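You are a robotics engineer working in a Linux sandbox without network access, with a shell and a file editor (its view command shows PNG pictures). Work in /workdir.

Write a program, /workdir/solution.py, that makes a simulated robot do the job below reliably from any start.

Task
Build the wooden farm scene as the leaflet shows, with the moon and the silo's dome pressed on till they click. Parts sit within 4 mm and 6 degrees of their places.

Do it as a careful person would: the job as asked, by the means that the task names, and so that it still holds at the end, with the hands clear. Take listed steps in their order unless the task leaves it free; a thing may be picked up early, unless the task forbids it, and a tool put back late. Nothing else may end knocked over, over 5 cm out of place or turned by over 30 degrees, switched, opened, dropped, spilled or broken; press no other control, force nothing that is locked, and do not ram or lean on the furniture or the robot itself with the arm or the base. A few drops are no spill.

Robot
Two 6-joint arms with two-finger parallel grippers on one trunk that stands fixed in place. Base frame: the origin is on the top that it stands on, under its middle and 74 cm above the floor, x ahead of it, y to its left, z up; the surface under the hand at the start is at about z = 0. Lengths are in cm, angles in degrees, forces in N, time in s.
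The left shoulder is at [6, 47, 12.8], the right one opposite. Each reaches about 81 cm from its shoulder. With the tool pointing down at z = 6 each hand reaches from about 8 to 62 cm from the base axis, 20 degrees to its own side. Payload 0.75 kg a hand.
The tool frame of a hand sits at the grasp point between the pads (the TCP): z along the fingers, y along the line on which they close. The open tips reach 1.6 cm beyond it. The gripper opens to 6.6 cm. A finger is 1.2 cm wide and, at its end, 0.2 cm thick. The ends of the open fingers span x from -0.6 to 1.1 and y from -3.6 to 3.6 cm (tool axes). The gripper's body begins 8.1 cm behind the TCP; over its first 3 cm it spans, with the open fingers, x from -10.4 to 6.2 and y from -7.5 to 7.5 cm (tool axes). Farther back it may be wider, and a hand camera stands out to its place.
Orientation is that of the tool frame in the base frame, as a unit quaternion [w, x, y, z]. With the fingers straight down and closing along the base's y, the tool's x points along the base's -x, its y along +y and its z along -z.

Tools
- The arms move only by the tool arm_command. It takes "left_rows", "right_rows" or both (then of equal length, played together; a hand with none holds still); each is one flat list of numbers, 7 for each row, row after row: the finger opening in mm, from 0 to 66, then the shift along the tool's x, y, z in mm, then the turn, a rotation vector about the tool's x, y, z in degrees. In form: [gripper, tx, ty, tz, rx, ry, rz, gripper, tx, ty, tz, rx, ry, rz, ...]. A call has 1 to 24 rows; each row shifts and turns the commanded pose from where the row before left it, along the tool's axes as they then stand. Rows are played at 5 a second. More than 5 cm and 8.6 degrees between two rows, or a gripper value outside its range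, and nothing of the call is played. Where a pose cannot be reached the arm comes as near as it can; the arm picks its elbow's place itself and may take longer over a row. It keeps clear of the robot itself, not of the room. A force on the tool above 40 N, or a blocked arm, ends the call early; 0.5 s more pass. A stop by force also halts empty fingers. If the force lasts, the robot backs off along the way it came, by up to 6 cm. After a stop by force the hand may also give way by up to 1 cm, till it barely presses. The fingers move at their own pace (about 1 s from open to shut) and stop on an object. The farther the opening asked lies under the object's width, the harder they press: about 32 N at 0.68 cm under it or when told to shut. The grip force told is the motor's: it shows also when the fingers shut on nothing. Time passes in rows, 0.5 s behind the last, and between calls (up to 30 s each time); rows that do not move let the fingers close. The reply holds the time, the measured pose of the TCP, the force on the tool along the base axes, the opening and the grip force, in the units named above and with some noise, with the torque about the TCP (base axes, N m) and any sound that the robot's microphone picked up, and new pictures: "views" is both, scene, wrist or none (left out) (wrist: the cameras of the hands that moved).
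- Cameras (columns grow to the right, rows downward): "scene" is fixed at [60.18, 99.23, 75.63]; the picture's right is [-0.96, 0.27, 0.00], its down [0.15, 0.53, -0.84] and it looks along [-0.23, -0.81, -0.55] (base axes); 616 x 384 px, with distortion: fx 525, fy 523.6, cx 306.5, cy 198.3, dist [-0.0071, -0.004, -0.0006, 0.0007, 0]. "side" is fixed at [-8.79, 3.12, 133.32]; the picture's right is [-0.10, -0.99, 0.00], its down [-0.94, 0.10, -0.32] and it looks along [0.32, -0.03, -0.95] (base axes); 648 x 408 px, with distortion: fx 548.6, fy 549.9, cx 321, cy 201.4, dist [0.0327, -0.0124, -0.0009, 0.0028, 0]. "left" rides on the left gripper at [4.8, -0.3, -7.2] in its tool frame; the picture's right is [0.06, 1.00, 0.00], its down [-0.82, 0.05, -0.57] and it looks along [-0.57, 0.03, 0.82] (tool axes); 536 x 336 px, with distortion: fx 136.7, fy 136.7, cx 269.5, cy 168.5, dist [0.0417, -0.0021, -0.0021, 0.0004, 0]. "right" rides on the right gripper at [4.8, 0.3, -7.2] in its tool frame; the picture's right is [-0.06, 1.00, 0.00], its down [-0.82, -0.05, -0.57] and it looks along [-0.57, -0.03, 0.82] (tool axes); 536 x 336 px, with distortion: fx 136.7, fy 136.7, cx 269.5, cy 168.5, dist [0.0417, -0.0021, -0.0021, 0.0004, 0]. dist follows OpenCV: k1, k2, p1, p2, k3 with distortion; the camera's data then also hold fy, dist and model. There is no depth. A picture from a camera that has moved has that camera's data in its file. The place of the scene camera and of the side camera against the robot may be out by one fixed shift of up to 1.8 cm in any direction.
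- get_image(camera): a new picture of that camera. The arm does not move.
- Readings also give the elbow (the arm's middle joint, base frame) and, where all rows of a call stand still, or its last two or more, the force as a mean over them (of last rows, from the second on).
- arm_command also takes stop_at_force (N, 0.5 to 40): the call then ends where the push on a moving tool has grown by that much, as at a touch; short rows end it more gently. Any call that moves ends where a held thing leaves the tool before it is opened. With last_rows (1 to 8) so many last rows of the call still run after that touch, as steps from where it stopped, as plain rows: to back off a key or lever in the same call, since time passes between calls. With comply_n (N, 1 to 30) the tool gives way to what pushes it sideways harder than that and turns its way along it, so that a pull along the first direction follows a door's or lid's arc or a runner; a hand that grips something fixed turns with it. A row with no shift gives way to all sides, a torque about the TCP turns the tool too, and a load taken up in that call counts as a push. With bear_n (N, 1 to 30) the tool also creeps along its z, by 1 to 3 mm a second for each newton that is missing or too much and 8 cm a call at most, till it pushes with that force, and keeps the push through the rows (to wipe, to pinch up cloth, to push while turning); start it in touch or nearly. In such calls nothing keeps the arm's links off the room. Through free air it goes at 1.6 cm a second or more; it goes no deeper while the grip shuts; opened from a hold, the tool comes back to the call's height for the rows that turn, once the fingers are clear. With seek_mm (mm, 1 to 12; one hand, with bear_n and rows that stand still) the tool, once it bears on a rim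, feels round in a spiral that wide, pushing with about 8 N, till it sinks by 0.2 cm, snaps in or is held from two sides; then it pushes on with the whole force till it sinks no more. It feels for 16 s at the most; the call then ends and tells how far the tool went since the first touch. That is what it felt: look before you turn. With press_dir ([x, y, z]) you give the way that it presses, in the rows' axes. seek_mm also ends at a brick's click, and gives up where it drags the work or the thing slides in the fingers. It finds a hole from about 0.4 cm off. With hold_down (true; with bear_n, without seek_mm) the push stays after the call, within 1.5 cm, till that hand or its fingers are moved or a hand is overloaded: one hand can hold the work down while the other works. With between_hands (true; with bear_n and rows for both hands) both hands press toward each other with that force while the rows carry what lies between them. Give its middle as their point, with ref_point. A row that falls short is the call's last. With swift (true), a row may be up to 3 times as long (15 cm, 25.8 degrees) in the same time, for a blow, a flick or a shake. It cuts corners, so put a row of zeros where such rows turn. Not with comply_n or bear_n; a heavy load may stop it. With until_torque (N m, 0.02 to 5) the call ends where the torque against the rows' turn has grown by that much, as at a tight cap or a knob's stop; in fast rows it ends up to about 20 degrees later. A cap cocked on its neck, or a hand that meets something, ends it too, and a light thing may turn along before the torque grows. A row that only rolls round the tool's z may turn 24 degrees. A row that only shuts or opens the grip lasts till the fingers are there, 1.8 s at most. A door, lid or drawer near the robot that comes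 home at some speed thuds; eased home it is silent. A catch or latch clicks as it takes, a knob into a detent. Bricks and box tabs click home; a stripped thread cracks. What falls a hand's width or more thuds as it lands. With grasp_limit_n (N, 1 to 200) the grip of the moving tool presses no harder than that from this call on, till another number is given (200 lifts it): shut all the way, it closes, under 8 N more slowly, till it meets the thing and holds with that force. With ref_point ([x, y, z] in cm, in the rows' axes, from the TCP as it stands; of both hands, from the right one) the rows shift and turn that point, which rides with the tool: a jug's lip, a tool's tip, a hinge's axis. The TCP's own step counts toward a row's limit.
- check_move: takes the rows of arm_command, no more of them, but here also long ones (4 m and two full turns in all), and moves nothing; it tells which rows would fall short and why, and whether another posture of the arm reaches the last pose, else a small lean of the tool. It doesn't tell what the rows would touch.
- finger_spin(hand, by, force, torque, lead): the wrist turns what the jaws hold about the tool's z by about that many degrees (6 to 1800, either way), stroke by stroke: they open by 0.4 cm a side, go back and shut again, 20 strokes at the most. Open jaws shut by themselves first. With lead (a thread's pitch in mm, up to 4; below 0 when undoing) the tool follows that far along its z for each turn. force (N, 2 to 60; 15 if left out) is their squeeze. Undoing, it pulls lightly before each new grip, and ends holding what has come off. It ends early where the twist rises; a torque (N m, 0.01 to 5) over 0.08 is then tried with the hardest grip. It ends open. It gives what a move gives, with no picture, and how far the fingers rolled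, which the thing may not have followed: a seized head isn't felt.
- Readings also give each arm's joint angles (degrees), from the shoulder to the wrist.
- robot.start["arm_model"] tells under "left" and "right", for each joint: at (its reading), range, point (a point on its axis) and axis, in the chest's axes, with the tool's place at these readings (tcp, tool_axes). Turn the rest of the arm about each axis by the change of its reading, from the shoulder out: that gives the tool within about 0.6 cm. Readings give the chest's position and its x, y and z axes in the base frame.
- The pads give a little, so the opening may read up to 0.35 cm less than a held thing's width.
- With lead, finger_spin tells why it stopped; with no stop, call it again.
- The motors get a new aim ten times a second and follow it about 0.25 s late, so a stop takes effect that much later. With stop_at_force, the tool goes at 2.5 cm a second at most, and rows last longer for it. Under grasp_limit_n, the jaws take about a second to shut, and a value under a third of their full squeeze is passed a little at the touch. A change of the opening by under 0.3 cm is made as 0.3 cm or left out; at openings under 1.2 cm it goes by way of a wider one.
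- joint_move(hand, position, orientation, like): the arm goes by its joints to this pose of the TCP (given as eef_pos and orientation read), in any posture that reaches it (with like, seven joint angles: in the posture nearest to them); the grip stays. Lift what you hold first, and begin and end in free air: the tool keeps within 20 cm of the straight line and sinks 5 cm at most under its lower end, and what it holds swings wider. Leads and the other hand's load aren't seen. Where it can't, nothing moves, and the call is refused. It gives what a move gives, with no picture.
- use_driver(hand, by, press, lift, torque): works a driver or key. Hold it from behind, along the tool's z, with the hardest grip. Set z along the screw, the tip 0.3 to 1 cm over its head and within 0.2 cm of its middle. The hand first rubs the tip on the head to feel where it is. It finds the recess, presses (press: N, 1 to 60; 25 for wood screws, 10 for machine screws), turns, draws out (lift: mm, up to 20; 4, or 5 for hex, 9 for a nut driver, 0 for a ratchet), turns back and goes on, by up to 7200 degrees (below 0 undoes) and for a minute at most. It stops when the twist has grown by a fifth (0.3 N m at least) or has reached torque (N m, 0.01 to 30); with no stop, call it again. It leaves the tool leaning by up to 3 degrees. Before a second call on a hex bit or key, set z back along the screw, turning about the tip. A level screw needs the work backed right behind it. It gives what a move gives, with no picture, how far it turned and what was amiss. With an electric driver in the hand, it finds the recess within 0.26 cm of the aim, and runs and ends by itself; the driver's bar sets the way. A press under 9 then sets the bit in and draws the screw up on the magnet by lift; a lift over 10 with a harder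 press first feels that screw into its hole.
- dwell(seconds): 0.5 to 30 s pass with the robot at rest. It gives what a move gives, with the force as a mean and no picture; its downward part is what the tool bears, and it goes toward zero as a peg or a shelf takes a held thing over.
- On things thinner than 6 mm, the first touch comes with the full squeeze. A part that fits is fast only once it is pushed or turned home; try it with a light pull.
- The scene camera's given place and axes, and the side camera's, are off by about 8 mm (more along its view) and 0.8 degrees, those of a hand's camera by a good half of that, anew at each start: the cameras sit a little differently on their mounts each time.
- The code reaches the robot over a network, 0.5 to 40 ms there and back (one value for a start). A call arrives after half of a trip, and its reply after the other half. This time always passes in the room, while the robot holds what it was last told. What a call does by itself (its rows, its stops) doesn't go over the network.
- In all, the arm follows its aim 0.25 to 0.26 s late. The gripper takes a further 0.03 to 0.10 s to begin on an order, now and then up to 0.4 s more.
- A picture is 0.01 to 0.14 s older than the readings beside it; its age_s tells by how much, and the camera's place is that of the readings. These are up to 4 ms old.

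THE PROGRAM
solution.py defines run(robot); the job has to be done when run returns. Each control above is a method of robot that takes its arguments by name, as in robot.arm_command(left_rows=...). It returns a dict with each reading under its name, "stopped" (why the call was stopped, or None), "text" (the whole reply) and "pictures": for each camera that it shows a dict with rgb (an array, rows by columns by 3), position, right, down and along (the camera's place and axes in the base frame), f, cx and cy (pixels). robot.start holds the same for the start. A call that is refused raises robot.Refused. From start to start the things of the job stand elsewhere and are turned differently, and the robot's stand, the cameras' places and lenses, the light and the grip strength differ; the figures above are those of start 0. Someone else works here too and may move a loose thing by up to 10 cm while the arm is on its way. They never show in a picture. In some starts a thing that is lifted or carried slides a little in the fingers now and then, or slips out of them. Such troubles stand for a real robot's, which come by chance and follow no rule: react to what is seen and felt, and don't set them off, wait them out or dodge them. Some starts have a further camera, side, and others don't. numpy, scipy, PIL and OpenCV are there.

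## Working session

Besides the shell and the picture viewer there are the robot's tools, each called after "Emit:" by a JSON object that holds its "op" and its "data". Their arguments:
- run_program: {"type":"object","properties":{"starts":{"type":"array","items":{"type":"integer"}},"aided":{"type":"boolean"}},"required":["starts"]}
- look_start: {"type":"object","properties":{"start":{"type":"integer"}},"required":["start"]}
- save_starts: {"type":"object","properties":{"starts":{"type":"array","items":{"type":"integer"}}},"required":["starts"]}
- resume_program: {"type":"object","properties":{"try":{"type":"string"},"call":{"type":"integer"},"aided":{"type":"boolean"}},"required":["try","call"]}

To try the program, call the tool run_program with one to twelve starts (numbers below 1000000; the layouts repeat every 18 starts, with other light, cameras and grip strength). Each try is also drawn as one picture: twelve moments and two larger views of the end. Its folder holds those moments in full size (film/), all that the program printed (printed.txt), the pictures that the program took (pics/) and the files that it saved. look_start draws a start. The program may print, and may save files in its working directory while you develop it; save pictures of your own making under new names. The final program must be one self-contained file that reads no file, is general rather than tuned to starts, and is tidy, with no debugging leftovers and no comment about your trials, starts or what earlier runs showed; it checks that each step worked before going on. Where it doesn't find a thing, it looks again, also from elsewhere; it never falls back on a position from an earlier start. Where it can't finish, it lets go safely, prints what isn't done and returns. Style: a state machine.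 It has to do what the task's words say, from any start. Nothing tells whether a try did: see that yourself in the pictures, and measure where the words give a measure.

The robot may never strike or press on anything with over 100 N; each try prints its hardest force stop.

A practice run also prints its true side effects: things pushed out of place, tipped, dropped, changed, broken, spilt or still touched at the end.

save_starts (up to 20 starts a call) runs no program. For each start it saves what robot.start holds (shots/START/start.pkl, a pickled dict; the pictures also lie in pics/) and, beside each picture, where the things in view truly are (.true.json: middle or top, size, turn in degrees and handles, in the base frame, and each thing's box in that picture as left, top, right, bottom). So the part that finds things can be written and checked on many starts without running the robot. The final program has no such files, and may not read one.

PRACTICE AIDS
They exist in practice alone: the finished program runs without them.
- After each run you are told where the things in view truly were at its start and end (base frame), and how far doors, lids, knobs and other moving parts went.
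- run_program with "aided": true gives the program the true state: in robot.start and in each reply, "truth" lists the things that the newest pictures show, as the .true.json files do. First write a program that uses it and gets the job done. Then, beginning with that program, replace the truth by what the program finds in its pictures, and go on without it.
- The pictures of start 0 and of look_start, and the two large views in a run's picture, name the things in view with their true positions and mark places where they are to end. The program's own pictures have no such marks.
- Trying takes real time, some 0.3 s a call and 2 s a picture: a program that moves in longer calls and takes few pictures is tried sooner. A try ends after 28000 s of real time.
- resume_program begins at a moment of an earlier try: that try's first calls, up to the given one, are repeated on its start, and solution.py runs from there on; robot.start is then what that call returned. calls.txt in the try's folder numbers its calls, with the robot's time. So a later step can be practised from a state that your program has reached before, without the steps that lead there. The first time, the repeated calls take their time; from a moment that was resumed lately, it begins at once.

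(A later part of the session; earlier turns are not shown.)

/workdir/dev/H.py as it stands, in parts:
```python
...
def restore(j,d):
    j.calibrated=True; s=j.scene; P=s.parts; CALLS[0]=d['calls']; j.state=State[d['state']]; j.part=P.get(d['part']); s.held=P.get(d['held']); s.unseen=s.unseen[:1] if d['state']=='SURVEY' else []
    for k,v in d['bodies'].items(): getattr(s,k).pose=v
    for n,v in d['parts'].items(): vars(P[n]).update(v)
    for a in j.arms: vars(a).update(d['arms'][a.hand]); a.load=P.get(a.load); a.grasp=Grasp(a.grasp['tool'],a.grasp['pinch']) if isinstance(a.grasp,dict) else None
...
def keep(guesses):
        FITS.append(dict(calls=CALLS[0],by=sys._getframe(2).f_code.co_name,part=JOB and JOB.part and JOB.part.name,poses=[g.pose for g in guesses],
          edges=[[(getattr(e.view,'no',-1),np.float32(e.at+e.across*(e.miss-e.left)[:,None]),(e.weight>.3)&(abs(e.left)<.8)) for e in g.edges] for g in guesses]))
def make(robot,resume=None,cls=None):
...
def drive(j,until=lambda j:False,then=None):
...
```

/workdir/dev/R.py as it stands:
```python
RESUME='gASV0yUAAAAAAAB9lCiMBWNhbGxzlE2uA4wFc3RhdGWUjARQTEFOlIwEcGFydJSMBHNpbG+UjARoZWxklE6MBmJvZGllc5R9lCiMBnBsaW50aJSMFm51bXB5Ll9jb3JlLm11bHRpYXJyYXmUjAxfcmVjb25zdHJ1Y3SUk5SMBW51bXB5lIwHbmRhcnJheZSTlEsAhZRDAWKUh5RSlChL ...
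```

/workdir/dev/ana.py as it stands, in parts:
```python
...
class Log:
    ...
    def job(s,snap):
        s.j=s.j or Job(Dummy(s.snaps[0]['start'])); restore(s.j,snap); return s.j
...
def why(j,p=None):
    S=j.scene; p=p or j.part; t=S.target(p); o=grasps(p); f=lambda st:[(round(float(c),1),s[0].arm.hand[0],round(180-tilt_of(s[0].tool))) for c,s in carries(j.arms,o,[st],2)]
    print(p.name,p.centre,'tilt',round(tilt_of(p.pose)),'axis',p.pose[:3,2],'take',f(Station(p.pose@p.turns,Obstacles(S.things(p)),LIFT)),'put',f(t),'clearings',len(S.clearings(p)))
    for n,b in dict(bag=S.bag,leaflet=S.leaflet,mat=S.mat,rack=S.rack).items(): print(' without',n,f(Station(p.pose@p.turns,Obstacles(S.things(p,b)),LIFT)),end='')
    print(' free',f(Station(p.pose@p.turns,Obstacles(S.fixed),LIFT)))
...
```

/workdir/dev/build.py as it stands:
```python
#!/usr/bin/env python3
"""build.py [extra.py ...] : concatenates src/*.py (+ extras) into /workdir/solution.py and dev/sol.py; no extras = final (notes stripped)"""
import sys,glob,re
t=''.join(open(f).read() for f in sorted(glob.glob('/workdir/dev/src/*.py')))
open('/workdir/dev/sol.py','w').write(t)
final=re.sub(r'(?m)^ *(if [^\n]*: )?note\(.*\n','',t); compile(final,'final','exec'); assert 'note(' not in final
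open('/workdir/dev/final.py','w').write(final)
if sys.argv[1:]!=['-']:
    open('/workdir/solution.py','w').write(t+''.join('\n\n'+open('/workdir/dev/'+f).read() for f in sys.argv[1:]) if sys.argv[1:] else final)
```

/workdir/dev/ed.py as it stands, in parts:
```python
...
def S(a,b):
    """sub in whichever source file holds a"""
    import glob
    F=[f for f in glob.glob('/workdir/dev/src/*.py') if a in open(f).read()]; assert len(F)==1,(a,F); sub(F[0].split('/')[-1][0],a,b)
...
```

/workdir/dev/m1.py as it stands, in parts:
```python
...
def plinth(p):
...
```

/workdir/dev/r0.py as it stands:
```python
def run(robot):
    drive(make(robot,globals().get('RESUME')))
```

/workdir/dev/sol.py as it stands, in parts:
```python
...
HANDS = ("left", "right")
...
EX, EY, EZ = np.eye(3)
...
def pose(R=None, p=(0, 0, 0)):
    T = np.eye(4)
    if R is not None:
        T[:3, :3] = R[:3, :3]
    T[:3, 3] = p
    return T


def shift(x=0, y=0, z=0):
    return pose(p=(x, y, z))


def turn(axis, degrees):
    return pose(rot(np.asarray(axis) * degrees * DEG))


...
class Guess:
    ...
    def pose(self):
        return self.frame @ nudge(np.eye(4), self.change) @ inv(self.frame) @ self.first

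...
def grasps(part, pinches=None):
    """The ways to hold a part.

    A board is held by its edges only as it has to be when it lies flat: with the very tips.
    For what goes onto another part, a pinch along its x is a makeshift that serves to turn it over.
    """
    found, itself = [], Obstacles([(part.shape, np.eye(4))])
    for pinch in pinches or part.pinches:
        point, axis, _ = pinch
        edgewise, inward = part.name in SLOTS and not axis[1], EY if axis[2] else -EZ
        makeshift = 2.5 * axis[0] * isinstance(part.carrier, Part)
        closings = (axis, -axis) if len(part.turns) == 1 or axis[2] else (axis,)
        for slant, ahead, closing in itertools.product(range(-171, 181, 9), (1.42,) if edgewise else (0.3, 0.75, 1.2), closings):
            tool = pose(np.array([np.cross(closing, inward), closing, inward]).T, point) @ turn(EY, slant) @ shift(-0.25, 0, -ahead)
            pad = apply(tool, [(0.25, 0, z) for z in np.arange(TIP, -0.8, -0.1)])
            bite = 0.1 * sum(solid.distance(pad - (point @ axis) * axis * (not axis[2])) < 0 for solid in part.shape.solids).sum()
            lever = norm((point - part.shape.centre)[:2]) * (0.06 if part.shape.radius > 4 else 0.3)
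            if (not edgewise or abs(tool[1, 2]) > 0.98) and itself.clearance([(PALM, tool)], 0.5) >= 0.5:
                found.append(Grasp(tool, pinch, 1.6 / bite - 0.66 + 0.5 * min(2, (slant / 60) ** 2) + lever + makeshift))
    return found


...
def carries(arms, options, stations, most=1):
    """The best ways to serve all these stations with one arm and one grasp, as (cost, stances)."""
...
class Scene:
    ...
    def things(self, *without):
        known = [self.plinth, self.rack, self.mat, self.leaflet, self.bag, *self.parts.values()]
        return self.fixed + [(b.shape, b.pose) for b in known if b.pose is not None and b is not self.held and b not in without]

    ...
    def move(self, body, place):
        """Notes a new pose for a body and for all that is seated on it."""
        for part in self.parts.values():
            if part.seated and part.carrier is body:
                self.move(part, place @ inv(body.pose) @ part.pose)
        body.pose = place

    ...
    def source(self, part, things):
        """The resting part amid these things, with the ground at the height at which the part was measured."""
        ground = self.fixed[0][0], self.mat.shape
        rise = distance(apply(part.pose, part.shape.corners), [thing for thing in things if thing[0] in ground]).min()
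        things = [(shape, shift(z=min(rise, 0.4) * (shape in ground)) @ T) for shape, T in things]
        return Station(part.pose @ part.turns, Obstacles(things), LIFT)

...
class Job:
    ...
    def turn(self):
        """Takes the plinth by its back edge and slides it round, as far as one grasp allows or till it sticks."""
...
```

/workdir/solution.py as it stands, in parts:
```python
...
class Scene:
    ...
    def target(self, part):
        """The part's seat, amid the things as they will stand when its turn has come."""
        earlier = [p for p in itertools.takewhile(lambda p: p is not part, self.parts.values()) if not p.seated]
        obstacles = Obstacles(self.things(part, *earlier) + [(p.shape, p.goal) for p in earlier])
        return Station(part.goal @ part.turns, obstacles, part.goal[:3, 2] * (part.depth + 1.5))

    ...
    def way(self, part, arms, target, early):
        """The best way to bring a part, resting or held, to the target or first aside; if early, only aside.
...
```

View /workdir/dev/o.png

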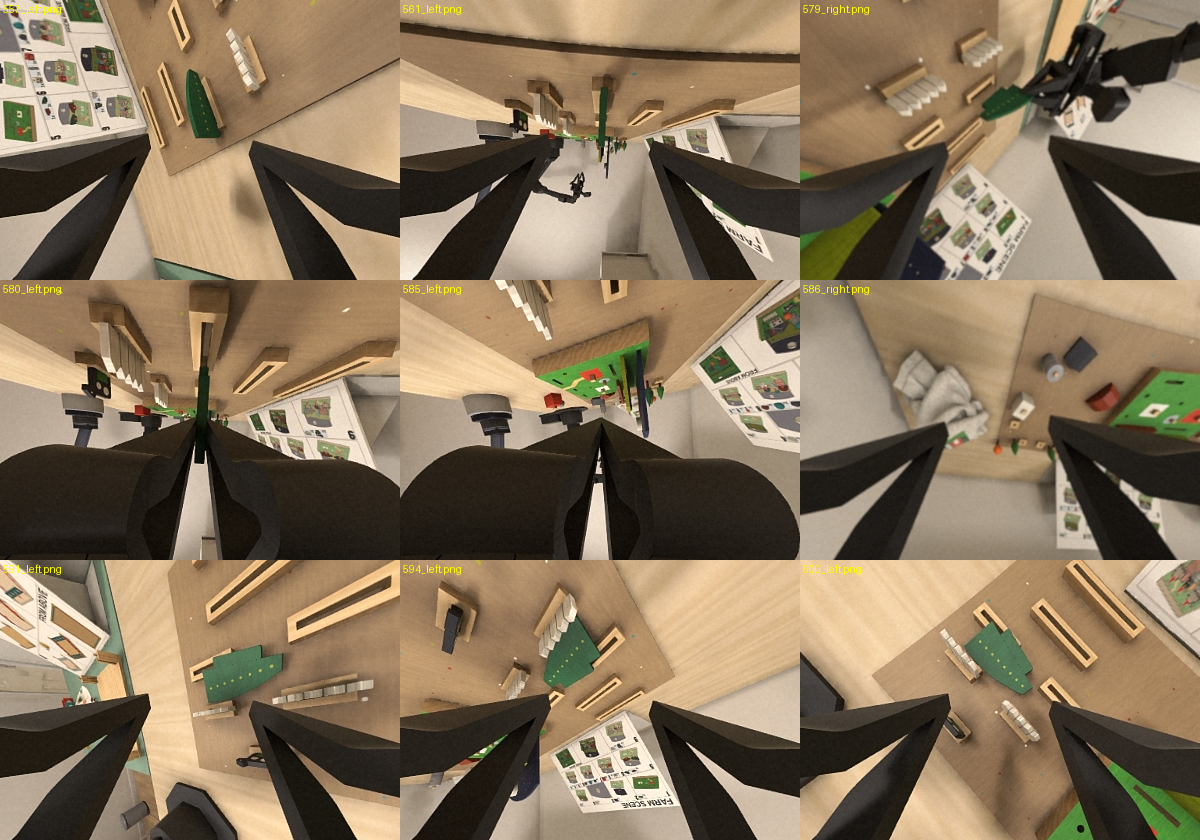

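```bash
cd /workdir/dev; cat ana.py; sed -n 118,246p src/b_kit.py; sed -n 140,205p src/g_scene.py
```

```text
"""offline analysis of harness logs"""
from util import *
exec(open('/workdir/dev/sol.py').read()+open('/workdir/dev/H.py').read())
class Dummy:
    Refused=OSError
    def __init__(s,st): s.start=st
    def joint_move(s,**k): pass
class Log:
    def __init__(s,pat=''):
        s.dir=sorted(glob.glob(f'/workdir/runs/{pat}*'))[-1]; vars(s).update(pickle.load(open(s.dir+'/log.pkl','rb'))); s.j=None
        if 'pics' not in vars(s): s.pics=sum((pickle.load(open(f,'rb')) for f in sorted(glob.glob(s.dir+'/log0*.pkl'))),[])
    def job(s,snap):
        s.j=s.j or Job(Dummy(s.snaps[0]['start'])); restore(s.j,snap); return s.j
    def rgb(s,k): return cv2.imdecode(s.pics[k]['pic']['rgb'],1)
    def view(s,k):
        p=s.pics[k]; j=s.job(p['snap']); v=j.rig.view(j.rig.arms[p['hand']],{**p['pic'],'rgb':s.rgb(k)}); v.no=k%len(s.pics); return v
    def show(s,f,which=0,k=4,pad=10,dots=True):
        ims=[]
        for m,(no,U,_) in enumerate(f['edges'][which]):
            im=up(s.rgb(no),k).copy()
            for g in f['edges'] if dots else ():
                for a,ok in zip(*g[m][1:]): cv2.circle(im,tuple(np.round((a+.5)*k-.5).astype(int)),1,(0,255,255) if ok else (255,0,255),-1)
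            if len(U): lo=np.maximum(U.min(0)-pad,0).astype(int)*k; hi=(U.max(0)+pad).astype(int)*k; ims.append(im[lo[1]:hi[1],lo[0]:hi[0]][::-1,::-1])
        return ims
    def trace(s,a=0,b=1e9):
        for m in s.moves:
            if a<=m[1]<=b:
                if m[0]=='move': print(m[1],m[2][:3],m[3][0],'b' if m[4] else ' ',*[f'{x:5.2f}' for x in m[5]],'|',*[f'{x:3.0f}' for x in m[7]],'|',*([f'{x:5.2f}' for x in m[9][:3]]+[f'{x:4.1f}' for x in m[9][3:]] if m[9] is not None else []))
def thumbs(ims,n,S=150):
    return grid([cv2.resize(i,None,fx=S/max(i.shape),fy=S/max(i.shape),interpolation=cv2.INTER_AREA) for i in ims],n)
def ortho(L,f,T=None,x=(-3,3),z=(-.5,5),y=-.3,k=50,which=0):
    """front view of the fitted part in each picture of fit f"""
    T=f['poses'][which] if T is None else T; X,Z=np.meshgrid(np.arange(*x,1/k),np.arange(z[1],z[0],-1/k)); ims=[]
    for no,*_ in f['edges'][which]:
        v=L.view(no)
        if unit(T[:3,3]-v.pose[:3,3])@T[:3,1]<.25: continue
        im=(255*(sample(L.rgb(no),v.project(apply(T,np.dstack([X,X*0+y,Z]))))/255)**.6).astype('u1')
        im[(abs(X-X.round())<.5/k)&(abs(Z*10-(Z*10).round())<5/k)|(abs(Z-Z.round())<.5/k)&(abs(X*10-(X*10).round())<5/k)]=(255,255,0); ims.append(im)
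    return ims
def why(j,p=None):
    S=j.scene; p=p or j.part; t=S.target(p); o=grasps(p); f=lambda st:[(round(float(c),1),s[0].arm.hand[0],round(180-tilt_of(s[0].tool))) for c,s in carries(j.arms,o,[st],2)]
    print(p.name,p.centre,'tilt',round(tilt_of(p.pose)),'axis',p.pose[:3,2],'take',f(Station(p.pose@p.turns,Obstacles(S.things(p)),LIFT)),'put',f(t),'clearings',len(S.clearings(p)))
    for n,b in dict(bag=S.bag,leaflet=S.leaflet,mat=S.mat,rack=S.rack).items(): print(' without',n,f(Station(p.pose@p.turns,Obstacles(S.things(p,b)),LIFT)),end='')
    print(' free',f(Station(p.pose@p.turns,Obstacles(S.fixed),LIFT)))
def borrowed(L,path):
    """a View for a picture of a final-build run, with the calibration of harness log L of the same start"""
    hand=path.split('_')[-1]; c=json.load(open(path+'.json')); cam=lambda p:pose(Rc(p),p['position'])
    p=[p for p in L.pics if p['hand']==hand][-1]; j=L.job(p['snap']); a=j.rig.arms[hand]
    a.motors=a.solve(cam(c)@inv(inv(a.told)@cam(p['pic'])),within=False); a.width=6.6
    rgb=cv2.imread(path+'.png')[...,::-1]; v=View({**c,'rgb':rgb},a.tool@a.mount,a.bodies()[:2],a.tint); v.rgb=rgb; return v
def overlay(g,k=4,pad=10):
    ims=[]
    for e in g.edges:
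        im=up(np.ascontiguousarray(e.view.rgb),k); U=e.at+e.across*(e.miss-e.left)[:,None]
        for a,ok in zip(U,(e.weight>.3)&(abs(e.left)<.8)): cv2.circle(im,tuple(np.round((a+.5)*k-.5).astype(int)),1,(0,255,255) if ok else (255,0,255),-1)
        lo=np.maximum(U.min(0)-pad,0).astype(int)*k; hi=(U.max(0)+pad).astype(int)*k; ims.append(im[lo[1]:hi[1],lo[0]:hi[0]][::-1,::-1])
    return ims
def building_shape(width, depth, height, colour):
    return socket(Shape().box(width, depth, 0, height, colour).box(1, 1, height, height + 0.8, "wood"), colour, True)


def tree_shape(crown, colour):
    return Shape().lathe([(0.33, 0), (0.4, 0.1), (0.4, crown[0][1])], "bark", sides=12).lathe(crown, colour, sides=16)


def fir_shape(height, colour):
    upper = zip((1.14, 1.07, 0.95, 0.83, 0.6, 0.35, 0.06), np.linspace(3.3, height, 7))
    return tree_shape([(0.6, 2), (0.8, 2.3), (1.08, 2.7), *upper], colour)


def ball(radius, middle, lowest):
    return [(radius * np.cos(a), middle + radius * np.sin(a)) for a in np.arange(lowest, 90, 14) * DEG]


class Part(Body):
    """A piece of the kit.

    seat is its place on the piece that carries it, which it reaches along its own -z over depth.
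    It is the same after 1/turns of a full turn.
    pinches are (point, axis, width) for the fingers. If it swivels, it can turn every way between them.
    """

    def __init__(self, name, shape, carrier, seat, depth, turns, pinches):
        super().__init__(shape.done())
        self.name, self.carrier, self.seat, self.depth, self.pinches = name, carrier, seat, depth, pinches
        self.turns = np.array([turn(EZ, 360 * k / turns) for k in range(turns)])
        self.round, self.long, self.swivels = turns > 4, name in SLOTS and shape.radius > 5, name == "autumn tree"
        number = np.argmax([np.prod(solid.high - solid.low) for solid in shape.solids])
        self.bulk = Solid(shape.corners) if name in SLOTS else shape.solids[number]
        self.colour = next(colour for _, _, colour, owner in shape.faces if owner == number)
        self.seated = self.clicked = self.doubtful = False
        self.last_seen, self.false_leads = None, []
        if name in SLOTS or name in HOLES:
            self.play = 0.15, 0.15, 0.1, 3, 3 if name in HOLES else 0.3, 1

    def lookalikes(self, place):
        """This pose, and the others in which the part would look much the same.

        A dome that has rolled lies on its shoulder; a round crown does not tell which way its trunk lies.
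        """
        middle = shift(*self.bulk.centre)
        step = 90 if self.name == "barn" else 180 if self.name in ENDS else 360
        poses = [place @ middle @ turn(EX, tilt) for tilt in range(0, 360, step)]
        spot = shift(*poses[0][:3, 3])
        if self.name == "dome":
            poses += [spot] + [spot @ turn(EZ, yaw) @ turn(EX, 125) for yaw in range(0, 360, 20)]
        if self.swivels and tilt_of(place) > 30:
            poses += [spot @ turn(EZ, yaw) @ turn(EX, 75) for yaw in range(0, 360, 20)]
        return [T @ inv(middle) for T in poses]

    @property
    def goal(self):
        under = self.carrier
        return (under.goal if isinstance(under, Part) and not under.seated else under.pose) @ self.seat

    @property
    def misfit(self):
        """By how many cm and degrees the part is off its place."""
        off = inv(self.goal) @ self.pose
        turned = tilt_of(off) if self.round else min(norm(rotvec(off @ T)) for T in self.turns) / DEG
        return norm(apply(off, self.shape.centre) - self.shape.centre), turned

    @property
    def perched(self):
        """Whether this is the dome, sitting on its peg and ready to be pressed."""
        x, y, z = apply(inv(self.goal) @ self.pose, self.shape.centre) - self.shape.centre
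        return self.name == "dome" and np.hypot(x, y) < 0.35 and z < 0.6

    @property
    def twist(self):
        """By how many degrees the play of a roof, added to that of its building, has turned it on the plinth."""
        return abs(wrap(yaw_of(self.pose) - yaw_of(self.carrier.carrier.pose), 180)) if "roof" in self.name else 0

    @property
    def sits_right(self):
        away, askew = self.misfit
        if self.name in CLICKING:
            return self.clicked and away < 0.8
        return away < 0.4 and (inv(self.goal) @ self.pose)[2, 3] < 0.3 and askew < 5.5 and self.twist < 4


def kit(plinth):
    """The parts in the order of the leaflet."""
    parts = {}

    def add(name, shape, seat, depth, turns, pinches, on=None):
        parts[name] = Part(name, shape, parts[on] if on else plinth, seat, depth, turns, pinches)

    def flat(name, shape, spots, edgewise=(), turns=1):
        add(name, shape, shift(*SLOTS[name][:2], -TAB), TAB, turns, [*edgewise, *(((x, 0, z), EY, BOARD) for x, z in spots)])

    def across(width, depth, *heights):
        return [((0, 0, z), axis, size) for z in heights for axis, size in ((EX, width), (EY, depth))]

    def tree(name, shape, height, width):
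        add(name, shape, shift(*HOLES[name], -HOLE), HOLE, 24, [((0, 0, height), EY, width)])

    sky = board_shape("sky", "navy", 21, lambda x: 15.5 - 2.2 * (x / 10.5) ** 2)
    flat("sky", sky.lathe([(0.4, 0), (0.4, 0.7)], "wood", MOON_PEG, 12), [(0, 13.8), (-2, 13.7), (-4, 13.5), (8.5, 12.5)])
    add("moon", socket(Shape().lathe([(1.7, 0), (1.7, 1.1), (1.64, 1.22)], "cream"), "cream", False), MOON_PEG, 0.7, 24,
        [((0, 0, z), axis, 3.4) for z, axis in ((0.65, EY), (0.85, EY), (0.45, EX))], "sky")
    flat("wide hill", board_shape("wide hill", "lime", 21, lambda x: 8.5 - 0.9 * np.sin(x / 4), 4),
         [(-9.3, 7.9), (-8.7, 7.6), (-9.1, 6.8), (9.2, 6.8), (-1, 7.4)])
    flat("ploughed hill", board_shape("ploughed hill", "soil", 10, lambda x: 5.5 - 2.8 * ((x - 5) / 10) ** 2),
         [(4.2, 4.7), (3.9, 4.4), (4, 3.7), (0.5, 3.7), (-2, 2.8)], [((1.2, 0, 2.6), EZ, 5.2)])
    flat("green hill", board_shape("green hill", "pine", 10, lambda x: 6.1 - 3.2 * ((x + 5) / 10) ** 2),
         [(-4.2, 5.3), (-3.9, 5), (-4, 4.2), (-0.5, 4.2), (2.5, 2.9)], [((-1.2, 0, 2.87), EZ, 5.75)])
    add("house", building_shape(4.2, 3.2, 4, "white"), shift(*PEGS["house"]), 1.1, 1, across(4.2, 3.2, 2.6))
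    add("silo", socket(Shape().lathe([(1.3, 0), (1.3, 6)], "grey").lathe([(0.4, 6), (0.4, 6.7)], "wood", sides=12), "grey", False),
        shift(*PEGS["silo"]), 1.1, 24, [((0, 0, 4.6), EY, 2.6)])
    add("barn", building_shape(5, 3.6, 3.6, "red"), shift(*PEGS["barn"]), 1.1, 1, across(5, 3.6, 2.3))
    add("house roof", Shape().slab([(-2.4, 0), (2.4, 0), (2.4, 0.9), (0, 2.9), (-2.4, 0.9)], 3.6, "slate"),
        shift(z=4), 0.8, 2, [((0, 0, 1.3), EY, 3.6), ((0, 0, 0.5), EX, 4.8)], "house")
    add("dome", socket(Shape().lathe([(1.45, 0)] + ball(1.45, 0.85, 0), "teal"), "teal", False), shift(z=6), 0.7, 24,
        across(2.9, 2.9, 0.7), "silo")
    gambrel = [(-2.8, 0), (2.8, 0), (2.8, 0.9), (1.75, 2.25), (0, 2.9), (-1.75, 2.25), (-2.8, 0.9)]
    add("barn roof", Shape().slab(gambrel, 4, "maroon"), shift(z=3.6), 0.8, 2,
        [((0, 0, 1.4), EY, 4), ((0, 0, 0.5), EX, 5.6)], "barn")
    tree("tall fir", fir_shape(8.8, "pine"), 3.4, 2.25)
    tree("left fir", fir_shape(6.8, "fir"), 3.3, 2.25)
    tree("right fir", fir_shape(6.8, "fir"), 3.3, 2.25)
    tree("autumn tree", tree_shape(ball(1.4, 4, -70), "orange"), 4, 2.8)
    flat("cow", cow_shape(), [(0.1, 2.9), (-1.8, 3.95)], [((0.18, 0, 1.9), EX, 3.2)])
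    for name in ("left fence", "right fence"):
        flat(name, fence_shape(), [(0, 2.6), (2.3, 2.6)], [((x, 0, 2.6), EZ, 2.8) for x in (-2.4, 2.4)] + [((0, 0, 2.2), EX, 6)], 2)
    return parts

    def source(self, part, things):
        """The resting part amid these things, with the ground at the height at which the part was measured."""
        ground = self.fixed[0][0], self.mat.shape
        rise = distance(apply(part.pose, part.shape.corners), [thing for thing in things if thing[0] in ground]).min()
        things = [(shape, shift(z=min(rise, 0.4) * (shape in ground)) @ T) for shape, T in things]
        return Station(part.pose @ part.turns, Obstacles(things), LIFT)

    def target(self, part):
        """The part's seat, amid the things as they will stand when its turn has come."""
        earlier = [p for p in itertools.takewhile(lambda p: p is not part, self.parts.values()) if not p.seated]
        obstacles = Obstacles(self.things(part, *earlier) + [(p.shape, p.goal) for p in earlier])
        return Station(part.goal @ part.turns, obstacles, part.goal[:3, 2] * (part.depth + 1.5))

    def shut_in(self, part, arms):
        """Whether the sky, once it stands, would make this part hard to take."""
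        x, y, _ = apply(inv(self.plinth.pose), part.centre)
        if part.name in SLOTS or abs(x) > 18 or y < 8:
            return False
        target = self.target(part)
        found = carries(arms, grasps(part), [self.source(part, target.obstacles.bodies), target])
        return not found or found[0][0] > (7 if part.name in HOLES else 4.5)

    def way(self, part, arms, target, early):
        """The best way to bring a part, resting or held, to the target or first aside; if early, only aside.

        Aside is a clearing, or for a board the other hand.
        """
        def each_pinch(station, most):
            return sum((carries([arm], [g for g in options if g.pinch is pinch], [station], most)
                        for arm in arms for pinch in part.pinches), [])

        options, obstacles = grasps(part), Obstacles(self.things(part))
        source, meetings = self.source(part, obstacles.bodies), MEETINGS @ shift(*-part.shape.centre)
        holds = [Hold(arm, Grasp(inv(arm.hold), arm.grasp.pinch)) for arm in arms if arm.load]
        if early:
            ways = []
        elif holds:
            ways = [Way(cost, hold, put) for hold in holds for cost, (put,) in carries([hold.arm], [hold.grasp], [target])]
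        else:
            ways = [Way(cost, *stances) for cost, stances in carries(arms, options, [source, target])]
        for most, bearable in ((10, 7), (200, 11)):
            if all(way.cost > bearable for way in ways):
                takes, puts = [(0, [hold]) for hold in holds] or each_pinch(source, most), each_pinch(target, most)
                for cost, (take, *between, put) in [] if early else relay(takes, puts, meetings, obstacles, True):
                    ways.append(Way(cost, take, put, between))
                for cost, (take, put, *_) in [] if part.name in SLOTS else relay(takes, puts, self.clearings(part), obstacles, False):
                    ways.append(Way(cost + 1, take, put, aside=True))
        if not ways and not early and part.name in SLOTS:
            spare = [(g.cost, [Hold(arm, g)]) for arm in arms for g in options if g.pinch is part.pinches[-1] and g.cost < 1.5]
            for cost, (take, *between, put) in relay(sorted(takes, key=lambda t: t[0])[:20], spare, meetings, obstacles, True):
                ways.append(Way(cost, take, put, between, aside=True))
        if not ways and (early or holds):
            return self.way_out(part, arms)
        return min(ways, key=lambda way: way.cost, default=None)

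    def way_out(self, part, arms):
        """Any way to bring a part, resting or held, to a clearing."""
        obstacles = Obstacles(self.things(part))
        stations, options = [Station([shift(z=0.4) @ T for T in self.clearings(part)], obstacles, LIFT)], grasps(part)
        if self.held:
            arms = [arm for arm in arms if arm.load]
            options = [Grasp(inv(arm.hold), arm.grasp.pinch) for arm in arms]
        else:
            stations.insert(0, self.source(part, obstacles.bodies))
        return next((Way(cost, stances[0], stances[-1], aside=True) for cost, stances in carries(arms, options, stations)), None)
```

```bash
cd /workdir/dev; grep -n "def board_shape" -A14 src/b_kit.py; grep -n "^SLOTS" -A3 src/b_kit.py; grep -n "^TAB\|TAB,.*=\|BOARD.*=" src/b_kit.py | head -3; cat > t158.py <<'E'
from ana import *
import time
L=Log('066_start140')
sn=[s for s in L.snaps if 'PLAN' in str(s.get('state')) and s.get('part')=='green hill']
print(len(sn), list(L.snaps[0].keys()))
j=L.job(sn[0]); S=j.scene; p=j.part; base=list(p.pinches)
top=lambda x:6.1-3.2*((x+5)/10)**2
# lying on its front face, top toward the robot, tab on the holder
for tilt in (90,96,100):
  R=turn(EZ,-98)@turn(EX,tilt); p.pose=shift(35.2,32.4,1.6)@R@shift(*-p.shape.centre)
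  for x in (-1.2,0.5,1.5,2.2):
    p.pinches=[((x,0,top(x-.4)/2),EZ,top(x-.4))]+base[1:]
    f=carries(j.arms,grasps(p),[S.source(p,S.things(p))],1)
    print(tilt,x,round(top(x-.4),2),[(round(float(c),1),s[0].arm.hand,s[0].opening) for c,s in f])
E
python3 t158.py
```

```text
88:def board_shape(name, colour, width, top, pieces=1):
89-    shape = Shape().slab(rectangle(0, TAB / 2, SLOTS[name][2], TAB), BOARD, colour)
90-    cuts = np.linspace(-width / 2, width / 2, pieces + 1)
91-    for left, right in zip(cuts, cuts[1:]):
92-        crest = [(x, top(x)) for x in np.linspace(right, left, 12 // pieces + 2)]
93-        shape.slab([(left, TAB), (right, TAB)] + crest, BOARD, colour)
94-    return shape
95-
96-
97-def fence_shape():
98-    shape = Shape().slab(rectangle(0, TAB / 2, 3.6, TAB), BOARD, "white")
99-    for x in np.linspace(-2.4, 2.4, 5):
100-        shape.slab([(x - 0.6, TAB), (x + 0.6, TAB), (x + 0.6, 3.3), (x, 4), (x - 0.6, 3.3)], BOARD, "white")
101-    return shape
102-
18:SLOTS = {"sky": (0, 7.8, 12), "wide hill": (0, 5.3, 9.6), "green hill": (-5.5, 3.2, 6), "ploughed hill": (5.5, 3.2, 4.8),
19-         "cow": (0, -7.2, 2.2), "left fence": (-7.5, -7.6, 3.6), "right fence": (7.5, -7.6, 3.6)}
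20-RACK = {"sky": (0, 7.5), "wide hill": (0, 0), "green hill": (-6.5, -6.5), "ploughed hill": (6.5, -6.5),
21-        "cow": (0, -19.5), "left fence": (-6, -13), "right fence": (5, -13)}
17:MAT, DECK, BOARD, TAB, HOLE = 0.6, 3.2, 0.6, 1.2, 1.33
1 ['calls', 'state', 'part', 'held', 'bodies', 'parts', 'arms', 'start']
90 -1.2 5.73 []
90 0.5 5.27 []
90 1.5 4.91 [(4.8, 'left', 6.6)]
90 2.2 4.62 [(4.7, 'left', 6.6)]
96 -1.2 5.73 []
96 0.5 5.27 []
96 1.5 4.91 [(5.9, 'left', 6.10928)]
96 2.2 4.62 [(5.3, 'left', 6.6)]
100 -1.2 5.73 []
100 0.5 5.27 []
100 1.5 4.91 [(5.8, 'left', 6.10928)]
100 2.2 4.62 [(5.2, 'left', 5.82032)]
```

```bash
cd /workdir/dev; python3 - <<'E'
from ed import *
S('''[((1.2, 0, 2.6), EZ, 5.2)])''','''[((1.2, 0, 2.6), EZ, 5.2), ((-1.4, 0, 2.25), EZ, 4.5)])''')
S('''[((-1.2, 0, 2.87), EZ, 5.75)])''','''[((-1.2, 0, 2.87), EZ, 5.75), ((1.8, 0, 2.4), EZ, 4.8)])''')
E
python3 build.py H.py r0.py
cat > t158b.py <<'E'
from ana import *
import time
L=Log('066_start140')
sn=[s for s in L.snaps if 'PLAN' in str(s.get('state')) and s.get('part')=='green hill']
j=L.job(sn[0]); S=j.scene; p=j.part; base=list(p.pinches)
w=S.way(p,j.arms,S.target(p),False); print('upright',w.cost,w.take.grasp.pinch[0])
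p.pose=shift(35.2,32.4,1.6)@turn(EZ,-98)@turn(EX,98)@shift(*-p.shape.centre)
t=time.time(); w=S.way(p,j.arms,S.target(p),False); print(w and (w.cost,w.take.arm.hand,w.put.arm.hand,w.aside,w.take.grasp.pinch[0]),time.time()-t)
E
python3 t158b.py
```

```text
upright 4.037647587153697 (-4.2, 0, 5.3)
(np.float64(9.352591688703122), 'left', 'right', True, (1.8, 0, 2.4)) 2.8653321266174316
```

Emit:
{"op": "run_program", "data": {"starts": [158]}}

```text
start 158: the program ran to its end; ended at 1989 s after 1478 calls; force stops 0; side effects: none; picture: runs/069_start158/film.png
truly, at the start (base frame, cm): farm plinth middle [38.2, 2.9, 2.5], turned -5.0 degrees; night sky panel middle [51.6, 30.0, 8.4], turned -90.0 degrees; wide hill middle [44.5, 30.0, 5.3], turned -90.0 degrees; dark green hill middle [38.0, 36.5, 3.7], turned -90.0 degrees; ploughed hill middle [38.0, 23.5, 3.4], turned -90.0 degrees; picket fence middle [31.5, 36.0, 2.6], turned -90.0 degrees; picket fence middle [31.5, 25.0, 2.6], turned -90.0 degrees; wooden cow middle [25.0, 30.4, 3.0], turned -90.0 degrees; tall fir middle [46.7, -16.3, 5.0], turned 118.0 degrees; short fir middle [51.4, -19.4, 4.0], turned -153.0 degrees; short fir middle [50.4, -31.8, 4.0], turned -134.0 degrees; autumn tree middle [52.2, -36.7, 3.3], turned -136.0 degrees; wooden barn middle [41.1, -14.7, 2.8], turned -60.0 degrees; barn roof middle [32.9, -15.6, 2.1], turned -27.0 degrees; wooden house middle [37.5, -33.5, 3.0], turned 162.0 degrees; house roof middle [26.4, -25.9, 2.1], turned -110.0 degrees
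truly, at the end (base frame, cm): farm plinth middle [34.2, 1.7, 2.5], turned -84.0 degrees; night sky panel middle [41.5, 2.5, 9.7], turned -84.0 degrees; wide hill middle [39.4, 2.3, 6.6], turned -84.0 degrees; dark green hill middle [36.7, 7.6, 5.0], turned -84.0 degrees; ploughed hill middle [38.0, -3.4, 4.7], turned -83.0 degrees; picket fence middle [25.8, 8.3, 3.9], turned -84.0 degrees; picket fence middle [27.5, -6.6, 3.9], turned -84.0 degrees; wooden cow middle [27.0, 1.3, 4.3], turned -84.0 degrees; tall fir middle [35.9, -8.2, 6.3], turned 168.0 degrees; short fir middle [28.5, 11.1, 5.3], turned 122.0 degrees; short fir middle [30.7, -8.7, 5.3], turned -160.0 degrees; autumn tree middle [30.7, 0.1, 4.5], turned -69.0 degrees; wooden barn middle [32.7, 7.8, 5.4], turned -83.0 degrees; barn roof middle [32.7, 7.8, 8.3], turned -83.0 degrees; wooden house middle [33.4, -3.6, 5.6], turned -84.0 degrees; house roof middle [33.4, -3.6, 8.7], turned 96.0 degrees
```

```bash
cd /workdir/dev; ./b 069; ./n 069 | grep "^== .*green hill" | cut -c1-80; cat res.py; sed -n 1,45p H.py
```

```text
069_start158 bar:aside <143 NB tow left 28 28 0> sky:l1 moo:r1 wh:l1 ph:lr1 <510 NB examined 3.41 1 2> gh:l1 <571 PICK house the house is not where it was> <577 LOCATE house the house is not where it was> hou:r2 sil:r1 bar:r1 hrf:r1 dom:r1(0.77 0.07 3.86) <910 NB snap -0.60 11.80> dom:r0(0.84 0.23 1.96) brf:r1 tfr:r1 lfr:r2 rfr:r2 at:r1 cow:l1(0.60 0.17 3.16) lfe:l1 rfe:l1 calls 1476
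== LOCATE green hill call 483 cpu 52
== PLAN green hill call 493 cpu 53
== PICK green hill call 493 cpu 55
== EXAMINE green hill call 510 cpu 55
== PLAN green hill call 526 cpu 56
== CARRY green hill call 526 cpu 56
== INSERT green hill call 530 cpu 57
== RELEASE green hill call 550 cpu 59
== CHECK green hill call 558 cpu 59
== CHOOSE green hill call 560 cpu 59
"""res.py RUN STATE PART [n] : writes R.py (RESUME string) for the n-th (default last) snapshot of that state, prints the call number"""
import sys,glob,pickle,base64
d=sorted(glob.glob(f'/workdir/runs/{sys.argv[1]}*'))[-1]; S=pickle.load(open(d+'/log.pkl','rb'))['snaps']
s=[s for s in S if s['state']==sys.argv[2] and str(s['part'])==sys.argv[3]][int(sys.argv[4]) if sys.argv[4:] else -1]
open('/workdir/dev/R.py','w').write('RESUME=%r\n'%base64.b64encode(pickle.dumps(s)).decode()); print(d.split('/')[-1],s['calls'])
# dev harness
import pickle, time, sys, traceback, base64
np.set_printoptions(suppress=True, linewidth=220, precision=2)
DEGS=np.array([1,1,1,DEG,DEG,DEG]); OUT=None; JOB=None; PICS=[]; FITS=[]; MOVES=[]; CALLS=[0]; TRUTH=[]
def note(*a):
    print(*[f'{x:.2f}' if isinstance(x,(float,np.floating)) else x for x in a],file=OUT or sys.stdout,flush=True)
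class Spy:
    def __init__(s,r): s.r=r; s.start=r.start; s.Refused=r.Refused; s.last=None
    def __getattr__(s,n):
        def f(**k):
            if globals().get('WEAK') and n=='arm_command' and JOB.state is State.SQUEEZE: k['grasp_limit_n']=200 if list(k.values())[0][0] else WEAK
            CALLS[0]+=1; r=getattr(s.r,n)(**k); s.last=r
            odd=[l for l in r['text'].split('\n') if l.strip() and not l.startswith(('time_s','left_','right_','chest','picture','left joints','right joints'))] if n!='get_image' else []
            if odd: MOVES.append(('text',CALLS[0],odd))
            if r.get('stopped'): note('STOPPED',CALLS[0],r['stopped'])
            return r
        return f
def snapshot(j):
    s=j.scene; nm=lambda p:p and p.name
    return dict(calls=CALLS[0],state=j.state.name,part=nm(j.part),held=nm(s.held),bodies={k:getattr(s,k).pose for k in('plinth','rack','mat','leaflet','bag')},
      parts={n:{k:v for k,v in vars(p).items() if k in('pose','seated','clicked','faced')} for n,p in s.parts.items()},
      arms={a.hand:{k:(nm(v) if k=='load' else v and vars(v) if k=='grasp' else v) for k,v in vars(a).items()} for a in j.arms})
def restore(j,d):
    j.calibrated=True; s=j.scene; P=s.parts; CALLS[0]=d['calls']; j.state=State[d['state']]; j.part=P.get(d['part']); s.held=P.get(d['held']); s.unseen=s.unseen[:1] if d['state']=='SURVEY' else []
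    for k,v in d['bodies'].items(): getattr(s,k).pose=v
    for n,v in d['parts'].items(): vars(P[n]).update(v)
    for a in j.arms: vars(a).update(d['arms'][a.hand]); a.load=P.get(a.load); a.grasp=Grasp(a.grasp['tool'],a.grasp['pinch']) if isinstance(a.grasp,dict) else None
_fit=fit
def fit(views,guesses,*a,**k):
    r=_fit(views,guesses,*a,**k)
    if sys._getframe(1).f_code.co_name not in('search','attempt','best_fit'): keep(guesses)
    return r
_best_fit=best_fit
def best_fit(*a,**k):
    g=_best_fit(*a,**k); keep([g]); return g
def keep(guesses):
        FITS.append(dict(calls=CALLS[0],by=sys._getframe(2).f_code.co_name,part=JOB and JOB.part and JOB.part.name,poses=[g.pose for g in guesses],
          edges=[[(getattr(e.view,'no',-1),np.float32(e.at+e.across*(e.miss-e.left)[:,None]),(e.weight>.3)&(abs(e.left)<.8)) for e in g.edges] for g in guesses]))
def make(robot,resume=None,cls=None):
    global JOB,OUT
    OUT=open('notes.txt','w'); spy=Spy(robot)
    if resume:
        d=pickle.loads(base64.b64decode(resume)); spy.start=d['start']; spy.joint_move=lambda **k:None
    j=JOB=(cls or Job)(spy); rig=j.rig; spy.__dict__.pop('joint_move',None)
    if resume: restore(j,d)
```

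```bash
cd /workdir/dev; cat r10.py; python3 res.py 069_start158 LOCATE "green hill" 0; grep -n "def read" -A14 src/c_arm.py;  grep -n "def take_aim" -A8 src/c_arm.py
```

```text
def run(robot):
    robot.start['pictures']={h:robot.get_image(camera=h)['pictures'][h] for h in HANDS}
    j=make(robot); keep={a:{k:vars(a)[k] for k in('told','motors','width','force','opening','drag')} for a in j.arms}
    restore(j,pickle.loads(base64.b64decode(RESUME)))
    for a in j.arms: vars(a).update(keep[a]); a.aim=a.motors; a.meant=a.q
    for n in('silo','dome'): j.parts[n].pose=j.parts[n].goal
    j.parts['silo'].clicked=False
    j.scene.move(j.plinth,shift(.4,-1.4)@j.plinth.pose)
    drive(j)
069_start158 483
42:    def read(self, reading):
43-        self.told = quat_pose(reading[self.hand + "_orientation"], reading[self.hand + "_eef_pos"])
44-        self.motors = self.solve(self.told, within=False)
45-        self.width = reading[self.hand + "_gripper_width"]
46-        self.force = np.array(reading[self.hand + "_ft_force"])
47-        if self.load:
48-            self.load.pose = self.tool @ self.hold
49-
50-    @property
51-    def q(self):
52-        return self.motors + self.offsets
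53-
54-    @property
55-    def tool(self):
56-        return self.frames(self.q)[-1]
69:    def take_aim(self, aim):
70-        self.aim, self.drag = aim, np.clip(self.drag + aim - self.aim, -self.friction, self.friction)
71-
72-    def frames(self, q):
73-        """The poses of the upper arm, the forearm and the tool."""
74-        a = q * self.signs
75-        waist = shift(*self.shoulder) @ turn(EZ, a[0])
76-        upper = waist @ turn(EY, a[1] + BEND)
77-        fore = upper @ shift(z=UPPER) @ turn(EY, a[2] - BEND)
```

```bash
cd /workdir/dev; cat > r12.py <<'E'
def run(robot):
    robot.start['pictures']={h:robot.get_image(camera=h)['pictures'][h] for h in HANDS}
    j=make(robot); keep={a:{k:vars(a)[k] for k in('told','motors','width','force','opening','drag')} for a in j.arms}
    restore(j,pickle.loads(base64.b64decode(RESUME)))
    for a in j.arms: vars(a).update(keep[a]); a.aim=a.motors; a.meant=a.q
    j.scene.move(j.plinth,shift(-.4,.2)@j.plinth.pose@turn(EZ,-1.3))
    p=j.part; drive(j,lambda j:p.seated)
E
python3 build.py H.py R.py r12.py; cd ..; python3 -c "import solution"; echo ok
```

```text
ok
```

Emit:
{"op": "resume_program", "data": {"try": "068_start158", "call": 597}}

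```text
start 158: the program ran to its end; ended at 981 s after 67 calls; force stops 0; side effects: none; picture: runs/070_start158/film.png
truly, at the start (base frame, cm): farm plinth middle [38.2, 2.9, 2.5], turned -5.0 degrees; night sky panel middle [51.6, 30.0, 8.4], turned -90.0 degrees; wide hill middle [44.5, 30.0, 5.3], turned -90.0 degrees; dark green hill middle [38.0, 36.5, 3.7], turned -90.0 degrees; ploughed hill middle [38.0, 23.5, 3.4], turned -90.0 degrees; picket fence middle [31.5, 36.0, 2.6], turned -90.0 degrees; picket fence middle [31.5, 25.0, 2.6], turned -90.0 degrees; wooden cow middle [25.0, 30.4, 3.0], turned -90.0 degrees; tall fir middle [46.7, -16.3, 5.0], turned 118.0 degrees; short fir middle [51.4, -19.4, 4.0], turned -153.0 degrees; short fir middle [50.4, -31.8, 4.0], turned -134.0 degrees; autumn tree middle [52.2, -36.7, 3.3], turned -136.0 degrees; wooden barn middle [41.1, -14.7, 2.8], turned -60.0 degrees; barn roof middle [32.9, -15.6, 2.1], turned -27.0 degrees; wooden house middle [37.5, -33.5, 3.0], turned 162.0 degrees; house roof middle [26.4, -25.9, 2.1], turned -110.0 degrees
truly, at the end (base frame, cm): farm plinth middle [33.8, 1.9, 2.5], turned -85.0 degrees; night sky panel middle [41.2, 2.5, 9.7], turned -85.0 degrees; wide hill middle [39.1, 2.3, 6.6], turned -85.0 degrees; dark green hill middle [35.2, 32.4, 1.6], turned -98.0 degrees; ploughed hill middle [37.4, -3.3, 4.7], turned -85.0 degrees; picket fence middle [31.5, 36.0, 2.6], turned -90.0 degrees; picket fence middle [31.5, 25.0, 2.6], turned -90.0 degrees; wooden cow middle [25.0, 30.3, 3.0], turned -90.0 degrees; tall fir middle [46.7, -16.3, 5.0], turned 118.0 degrees; short fir middle [51.4, -19.4, 4.0], turned -153.0 degrees; short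 fir middle [50.4, -31.8, 4.0], turned -135.0 degrees; autumn tree middle [52.2, -36.7, 3.3], turned -136.0 degrees; wooden barn middle [14.8, -9.7, 2.2], turned 30.0 degrees; barn roof middle [32.9, -15.6, 2.1], turned -27.0 degrees; wooden house middle [37.5, -33.5, 3.0], turned 162.0 degrees; house roof middle [26.4, -25.9, 2.1], turned -110.0 degrees
```

```bash
cd /workdir/dev; ./n 070 | cut -c1-150 | head -30; cat > t158c.py <<'E'
from ana import *
L=Log('070')
for sn in [s for s in L.snaps if s['state']=='PLAN']:
    j=L.job(sn); S=j.scene; p=j.part
    print(p.centre,p.pose[:3,1],p.pose[:3,2], S.parts['left fence'].centre)
    print(' take',[(round(float(c),1),s[0].arm.hand) for c,s in carries(j.arms,grasps(p),[S.source(p,S.things(p))],1)])
why(j)
E
python3 t158c.py
```

```text
== LOCATE green hill call 483 cpu 1
located 0.12 [ 0.02 0. -0.14 0.18 -2.06 -2.26]
around 0.63
SETBACK LOCATE green hill the green hill is not where it was 
== RECOVER green hill call 489 cpu 12
plinth 0.82 0.82 [-0.03 0.03 -0. 0.02 0.04 -0.12]
== LOCATE green hill call 491 cpu 12
located 0.68 [ 0. -0.03 0.08 -0.81 -0.48 0.29]
== PLAN green hill call 498 cpu 13
SETBACK PLAN green hill no hand can bring the green hill to its place 
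== RECOVER green hill call 498 cpu 15
plinth 0.83 0.83 [-0.01 0.08 -0. -0.02 -0.05 0.05]
== LOCATE green hill call 500 cpu 15
located 0.70 [-0.03 -0.02 0. 0.46 -0.31 0.17]
== PLAN green hill call 506 cpu 15
SETBACK PLAN green hill no hand can bring the green hill to its place 
== RECOVER green hill call 506 cpu 17
plinth 0.82 0.82 [-0.01 0.01 -0. 0. 0.02 -0.02]
== LOCATE green hill call 508 cpu 17
located 0.66 [ 0.02 0.05 0.06 -0.8 0.8 0.16]
== PLAN green hill call 514 cpu 17
SETBACK PLAN green hill no hand can bring the green hill to its place 
== RECOVER green hill call 514 cpu 19
plinth 0.85 0.85 [ 0.02 -0.08 0.01 0.01 -0.01 -0.01]
== LOCATE green hill call 516 cpu 19
located 0.78 [ 0.04 -0.02 -0.05 0.45 -1.59 0.2 ]
== PLAN green hill call 522 cpu 20
SETBACK PLAN green hill no hand can bring the green hill to its place 
== RECOVER green hill call 522 cpu 22
plinth 0.80 0.80 [ 0.01 0.09 -0.01 0.02 0.01 0.02]
[35.75 31.97  1.56] [-0.31 -0.02  0.95] [-0.94  0.17 -0.3 ] [32.01 35.64  2.52]
 take []
[35.72 31.95  1.57] [-0.32 -0.03  0.95] [-0.94  0.17 -0.31] [32.01 35.64  2.52]
 take []
[35.74 32.    1.62] [-0.3  -0.02  0.95] [-0.94  0.16 -0.3 ] [32.01 35.64  2.52]
 take []
[35.78 31.98  1.58] [-0.33 -0.03  0.94] [-0.93  0.16 -0.32] [32.01 35.64  2.52]
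 take []
[35.69 31.97  1.58] [-0.33 -0.03  0.94] [-0.93  0.16 -0.32] [32.01 35.64  2.52]
 take []
[35.8  31.96  1.51] [-0.3  -0.02  0.95] [-0.94  0.18 -0.29] [32.01 35.64  2.52]
 take []
[35.71 31.95  1.57] [-0.32 -0.03  0.95] [-0.94  0.17 -0.31] [32.01 35.64  2.52]
 take []
green hill [35.71 31.95  1.57] tilt 108 axis [-0.94  0.17 -0.31] take [] put [(3.5, 'l', 72), (3.5, 'l', 63)] clearings 600
 without bag [] without leaflet [] without mat [(4.8, 'l', 18), (5.0, 'l', 18)] without rack [] free [(4.6, 'l', 18), (4.7, 'l', 18)]
```

```bash
cd /workdir/dev; for a in 1.52 1.58; do sed "s/(1.42,) if edgewise/(1.42, $a) if edgewise/" sol.py > /tmp/sol_t.py; sed "s#/workdir/dev/sol.py#/tmp/sol_t.py#" ana.py > ana_t.py; sed "s/from ana /from ana_t /" t158c.py > t_.py; python3 t_.py | grep "^ take" | tr '\n' ' '; echo; done; rm ana_t.py t_.py
```

```text
 take [(7.9, 'left')]  take [(8.5, 'left')]  take [(7.5, 'left')]  take [(8.1, 'left')]  take [(8.2, 'left')]  take [(7.8, 'left')]  take [(8.1, 'left')] 
 take [(7.2, 'left')]  take [(7.5, 'left')]  take [(7.0, 'left')]  take [(7.3, 'left')]  take [(7.4, 'left')]  take [(7.2, 'left')]  take [(7.3, 'left')] 
```

```bash
cd /workdir/dev; python3 - <<'E'
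from ed import *
S('''        for slant, ahead, closing in itertools.product(range(-171, 181, 9), (1.42,) if edgewise else (0.3, 0.75, 1.2), closings):''',
'''        for slant, ahead, closing in itertools.product(range(-171, 181, 9), (1.42, 1.53) if edgewise else (0.3, 0.75, 1.2), closings):''')
E
python3 build.py H.py R.py r12.py; cd ..; python3 -c "import solution"; echo ok
```

```text
ok
```

Emit:
{"op": "resume_program", "data": {"try": "068_start158", "call": 597}}

```text
start 158: the program ran to its end; ended at 1058 s after 134 calls; force stops 0; side effects: none; picture: runs/071_start158/film.png
truly, at the start (base frame, cm): farm plinth middle [38.2, 2.9, 2.5], turned -5.0 degrees; night sky panel middle [51.6, 30.0, 8.4], turned -90.0 degrees; wide hill middle [44.5, 30.0, 5.3], turned -90.0 degrees; dark green hill middle [38.0, 36.5, 3.7], turned -90.0 degrees; ploughed hill middle [38.0, 23.5, 3.4], turned -90.0 degrees; picket fence middle [31.5, 36.0, 2.6], turned -90.0 degrees; picket fence middle [31.5, 25.0, 2.6], turned -90.0 degrees; wooden cow middle [25.0, 30.4, 3.0], turned -90.0 degrees; tall fir middle [46.7, -16.3, 5.0], turned 118.0 degrees; short fir middle [51.4, -19.4, 4.0], turned -153.0 degrees; short fir middle [50.4, -31.8, 4.0], turned -134.0 degrees; autumn tree middle [52.2, -36.7, 3.3], turned -136.0 degrees; wooden barn middle [41.1, -14.7, 2.8], turned -60.0 degrees; barn roof middle [32.9, -15.6, 2.1], turned -27.0 degrees; wooden house middle [37.5, -33.5, 3.0], turned 162.0 degrees; house roof middle [26.4, -25.9, 2.1], turned -110.0 degrees
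truly, at the end (base frame, cm): farm plinth middle [33.8, 1.9, 2.5], turned -85.0 degrees; night sky panel middle [41.2, 2.4, 9.7], turned -85.0 degrees; wide hill middle [39.1, 2.3, 6.6], turned -85.0 degrees; dark green hill middle [36.5, 7.6, 5.0], turned -85.0 degrees; ploughed hill middle [37.4, -3.3, 4.7], turned -85.0 degrees; picket fence middle [31.5, 36.0, 2.6], turned -90.0 degrees; picket fence middle [31.5, 25.0, 2.6], turned -90.0 degrees; wooden cow middle [25.0, 30.3, 3.0], turned -90.0 degrees; tall fir middle [46.7, -16.3, 5.0], turned 118.0 degrees; short fir middle [51.4, -19.4, 4.0], turned -153.0 degrees; short fir middle [50.4, -31.8, 4.0], turned -135.0 degrees; autumn tree middle [52.2, -36.7, 3.3], turned -136.0 degrees; wooden barn middle [14.8, -9.7, 2.2], turned 30.0 degrees; barn roof middle [32.9, -15.6, 2.1], turned -27.0 degrees; wooden house middle [37.5, -33.5, 3.0], turned 162.0 degrees; house roof middle [26.4, -25.9, 2.1], turned -110.0 degrees
```

```bash
cd /workdir/dev; ./b 071; python3 build.py; cp ../solution.py final_072.py; rm -rf src_072; cp -r src src_072; diff final_068.py final_072.py; cd ..; awk 'length>140' solution.py; python3 -c "import solution"
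```

```text
071_start158 <483 LOCATE green hill the green hill is not where it was> gh:aside <515 NB hard route right> gh:rl1 calls 611
451c451
<          [(4.2, 4.7), (3.9, 4.4), (4, 3.7), (0.5, 3.7), (-2, 2.8)], [((1.2, 0, 2.6), EZ, 5.2)])
---
>          [(4.2, 4.7), (3.9, 4.4), (4, 3.7), (0.5, 3.7), (-2, 2.8)], [((1.2, 0, 2.6), EZ, 5.2), ((-1.4, 0, 2.25), EZ, 4.5)])
453c453
<          [(-4.2, 5.3), (-3.9, 5), (-4, 4.2), (-0.5, 4.2), (2.5, 2.9)], [((-1.2, 0, 2.87), EZ, 5.75)])
---
>          [(-4.2, 5.3), (-3.9, 5), (-4, 4.2), (-0.5, 4.2), (2.5, 2.9)], [((-1.2, 0, 2.87), EZ, 5.75), ((1.8, 0, 2.4), EZ, 4.8)])
1396c1396
<         for slant, ahead, closing in itertools.product(range(-171, 181, 9), (1.42,) if edgewise else (0.3, 0.75, 1.2), closings):
---
>         for slant, ahead, closing in itertools.product(range(-171, 181, 9), (1.42, 1.53) if edgewise else (0.3, 0.75, 1.2), closings):
```

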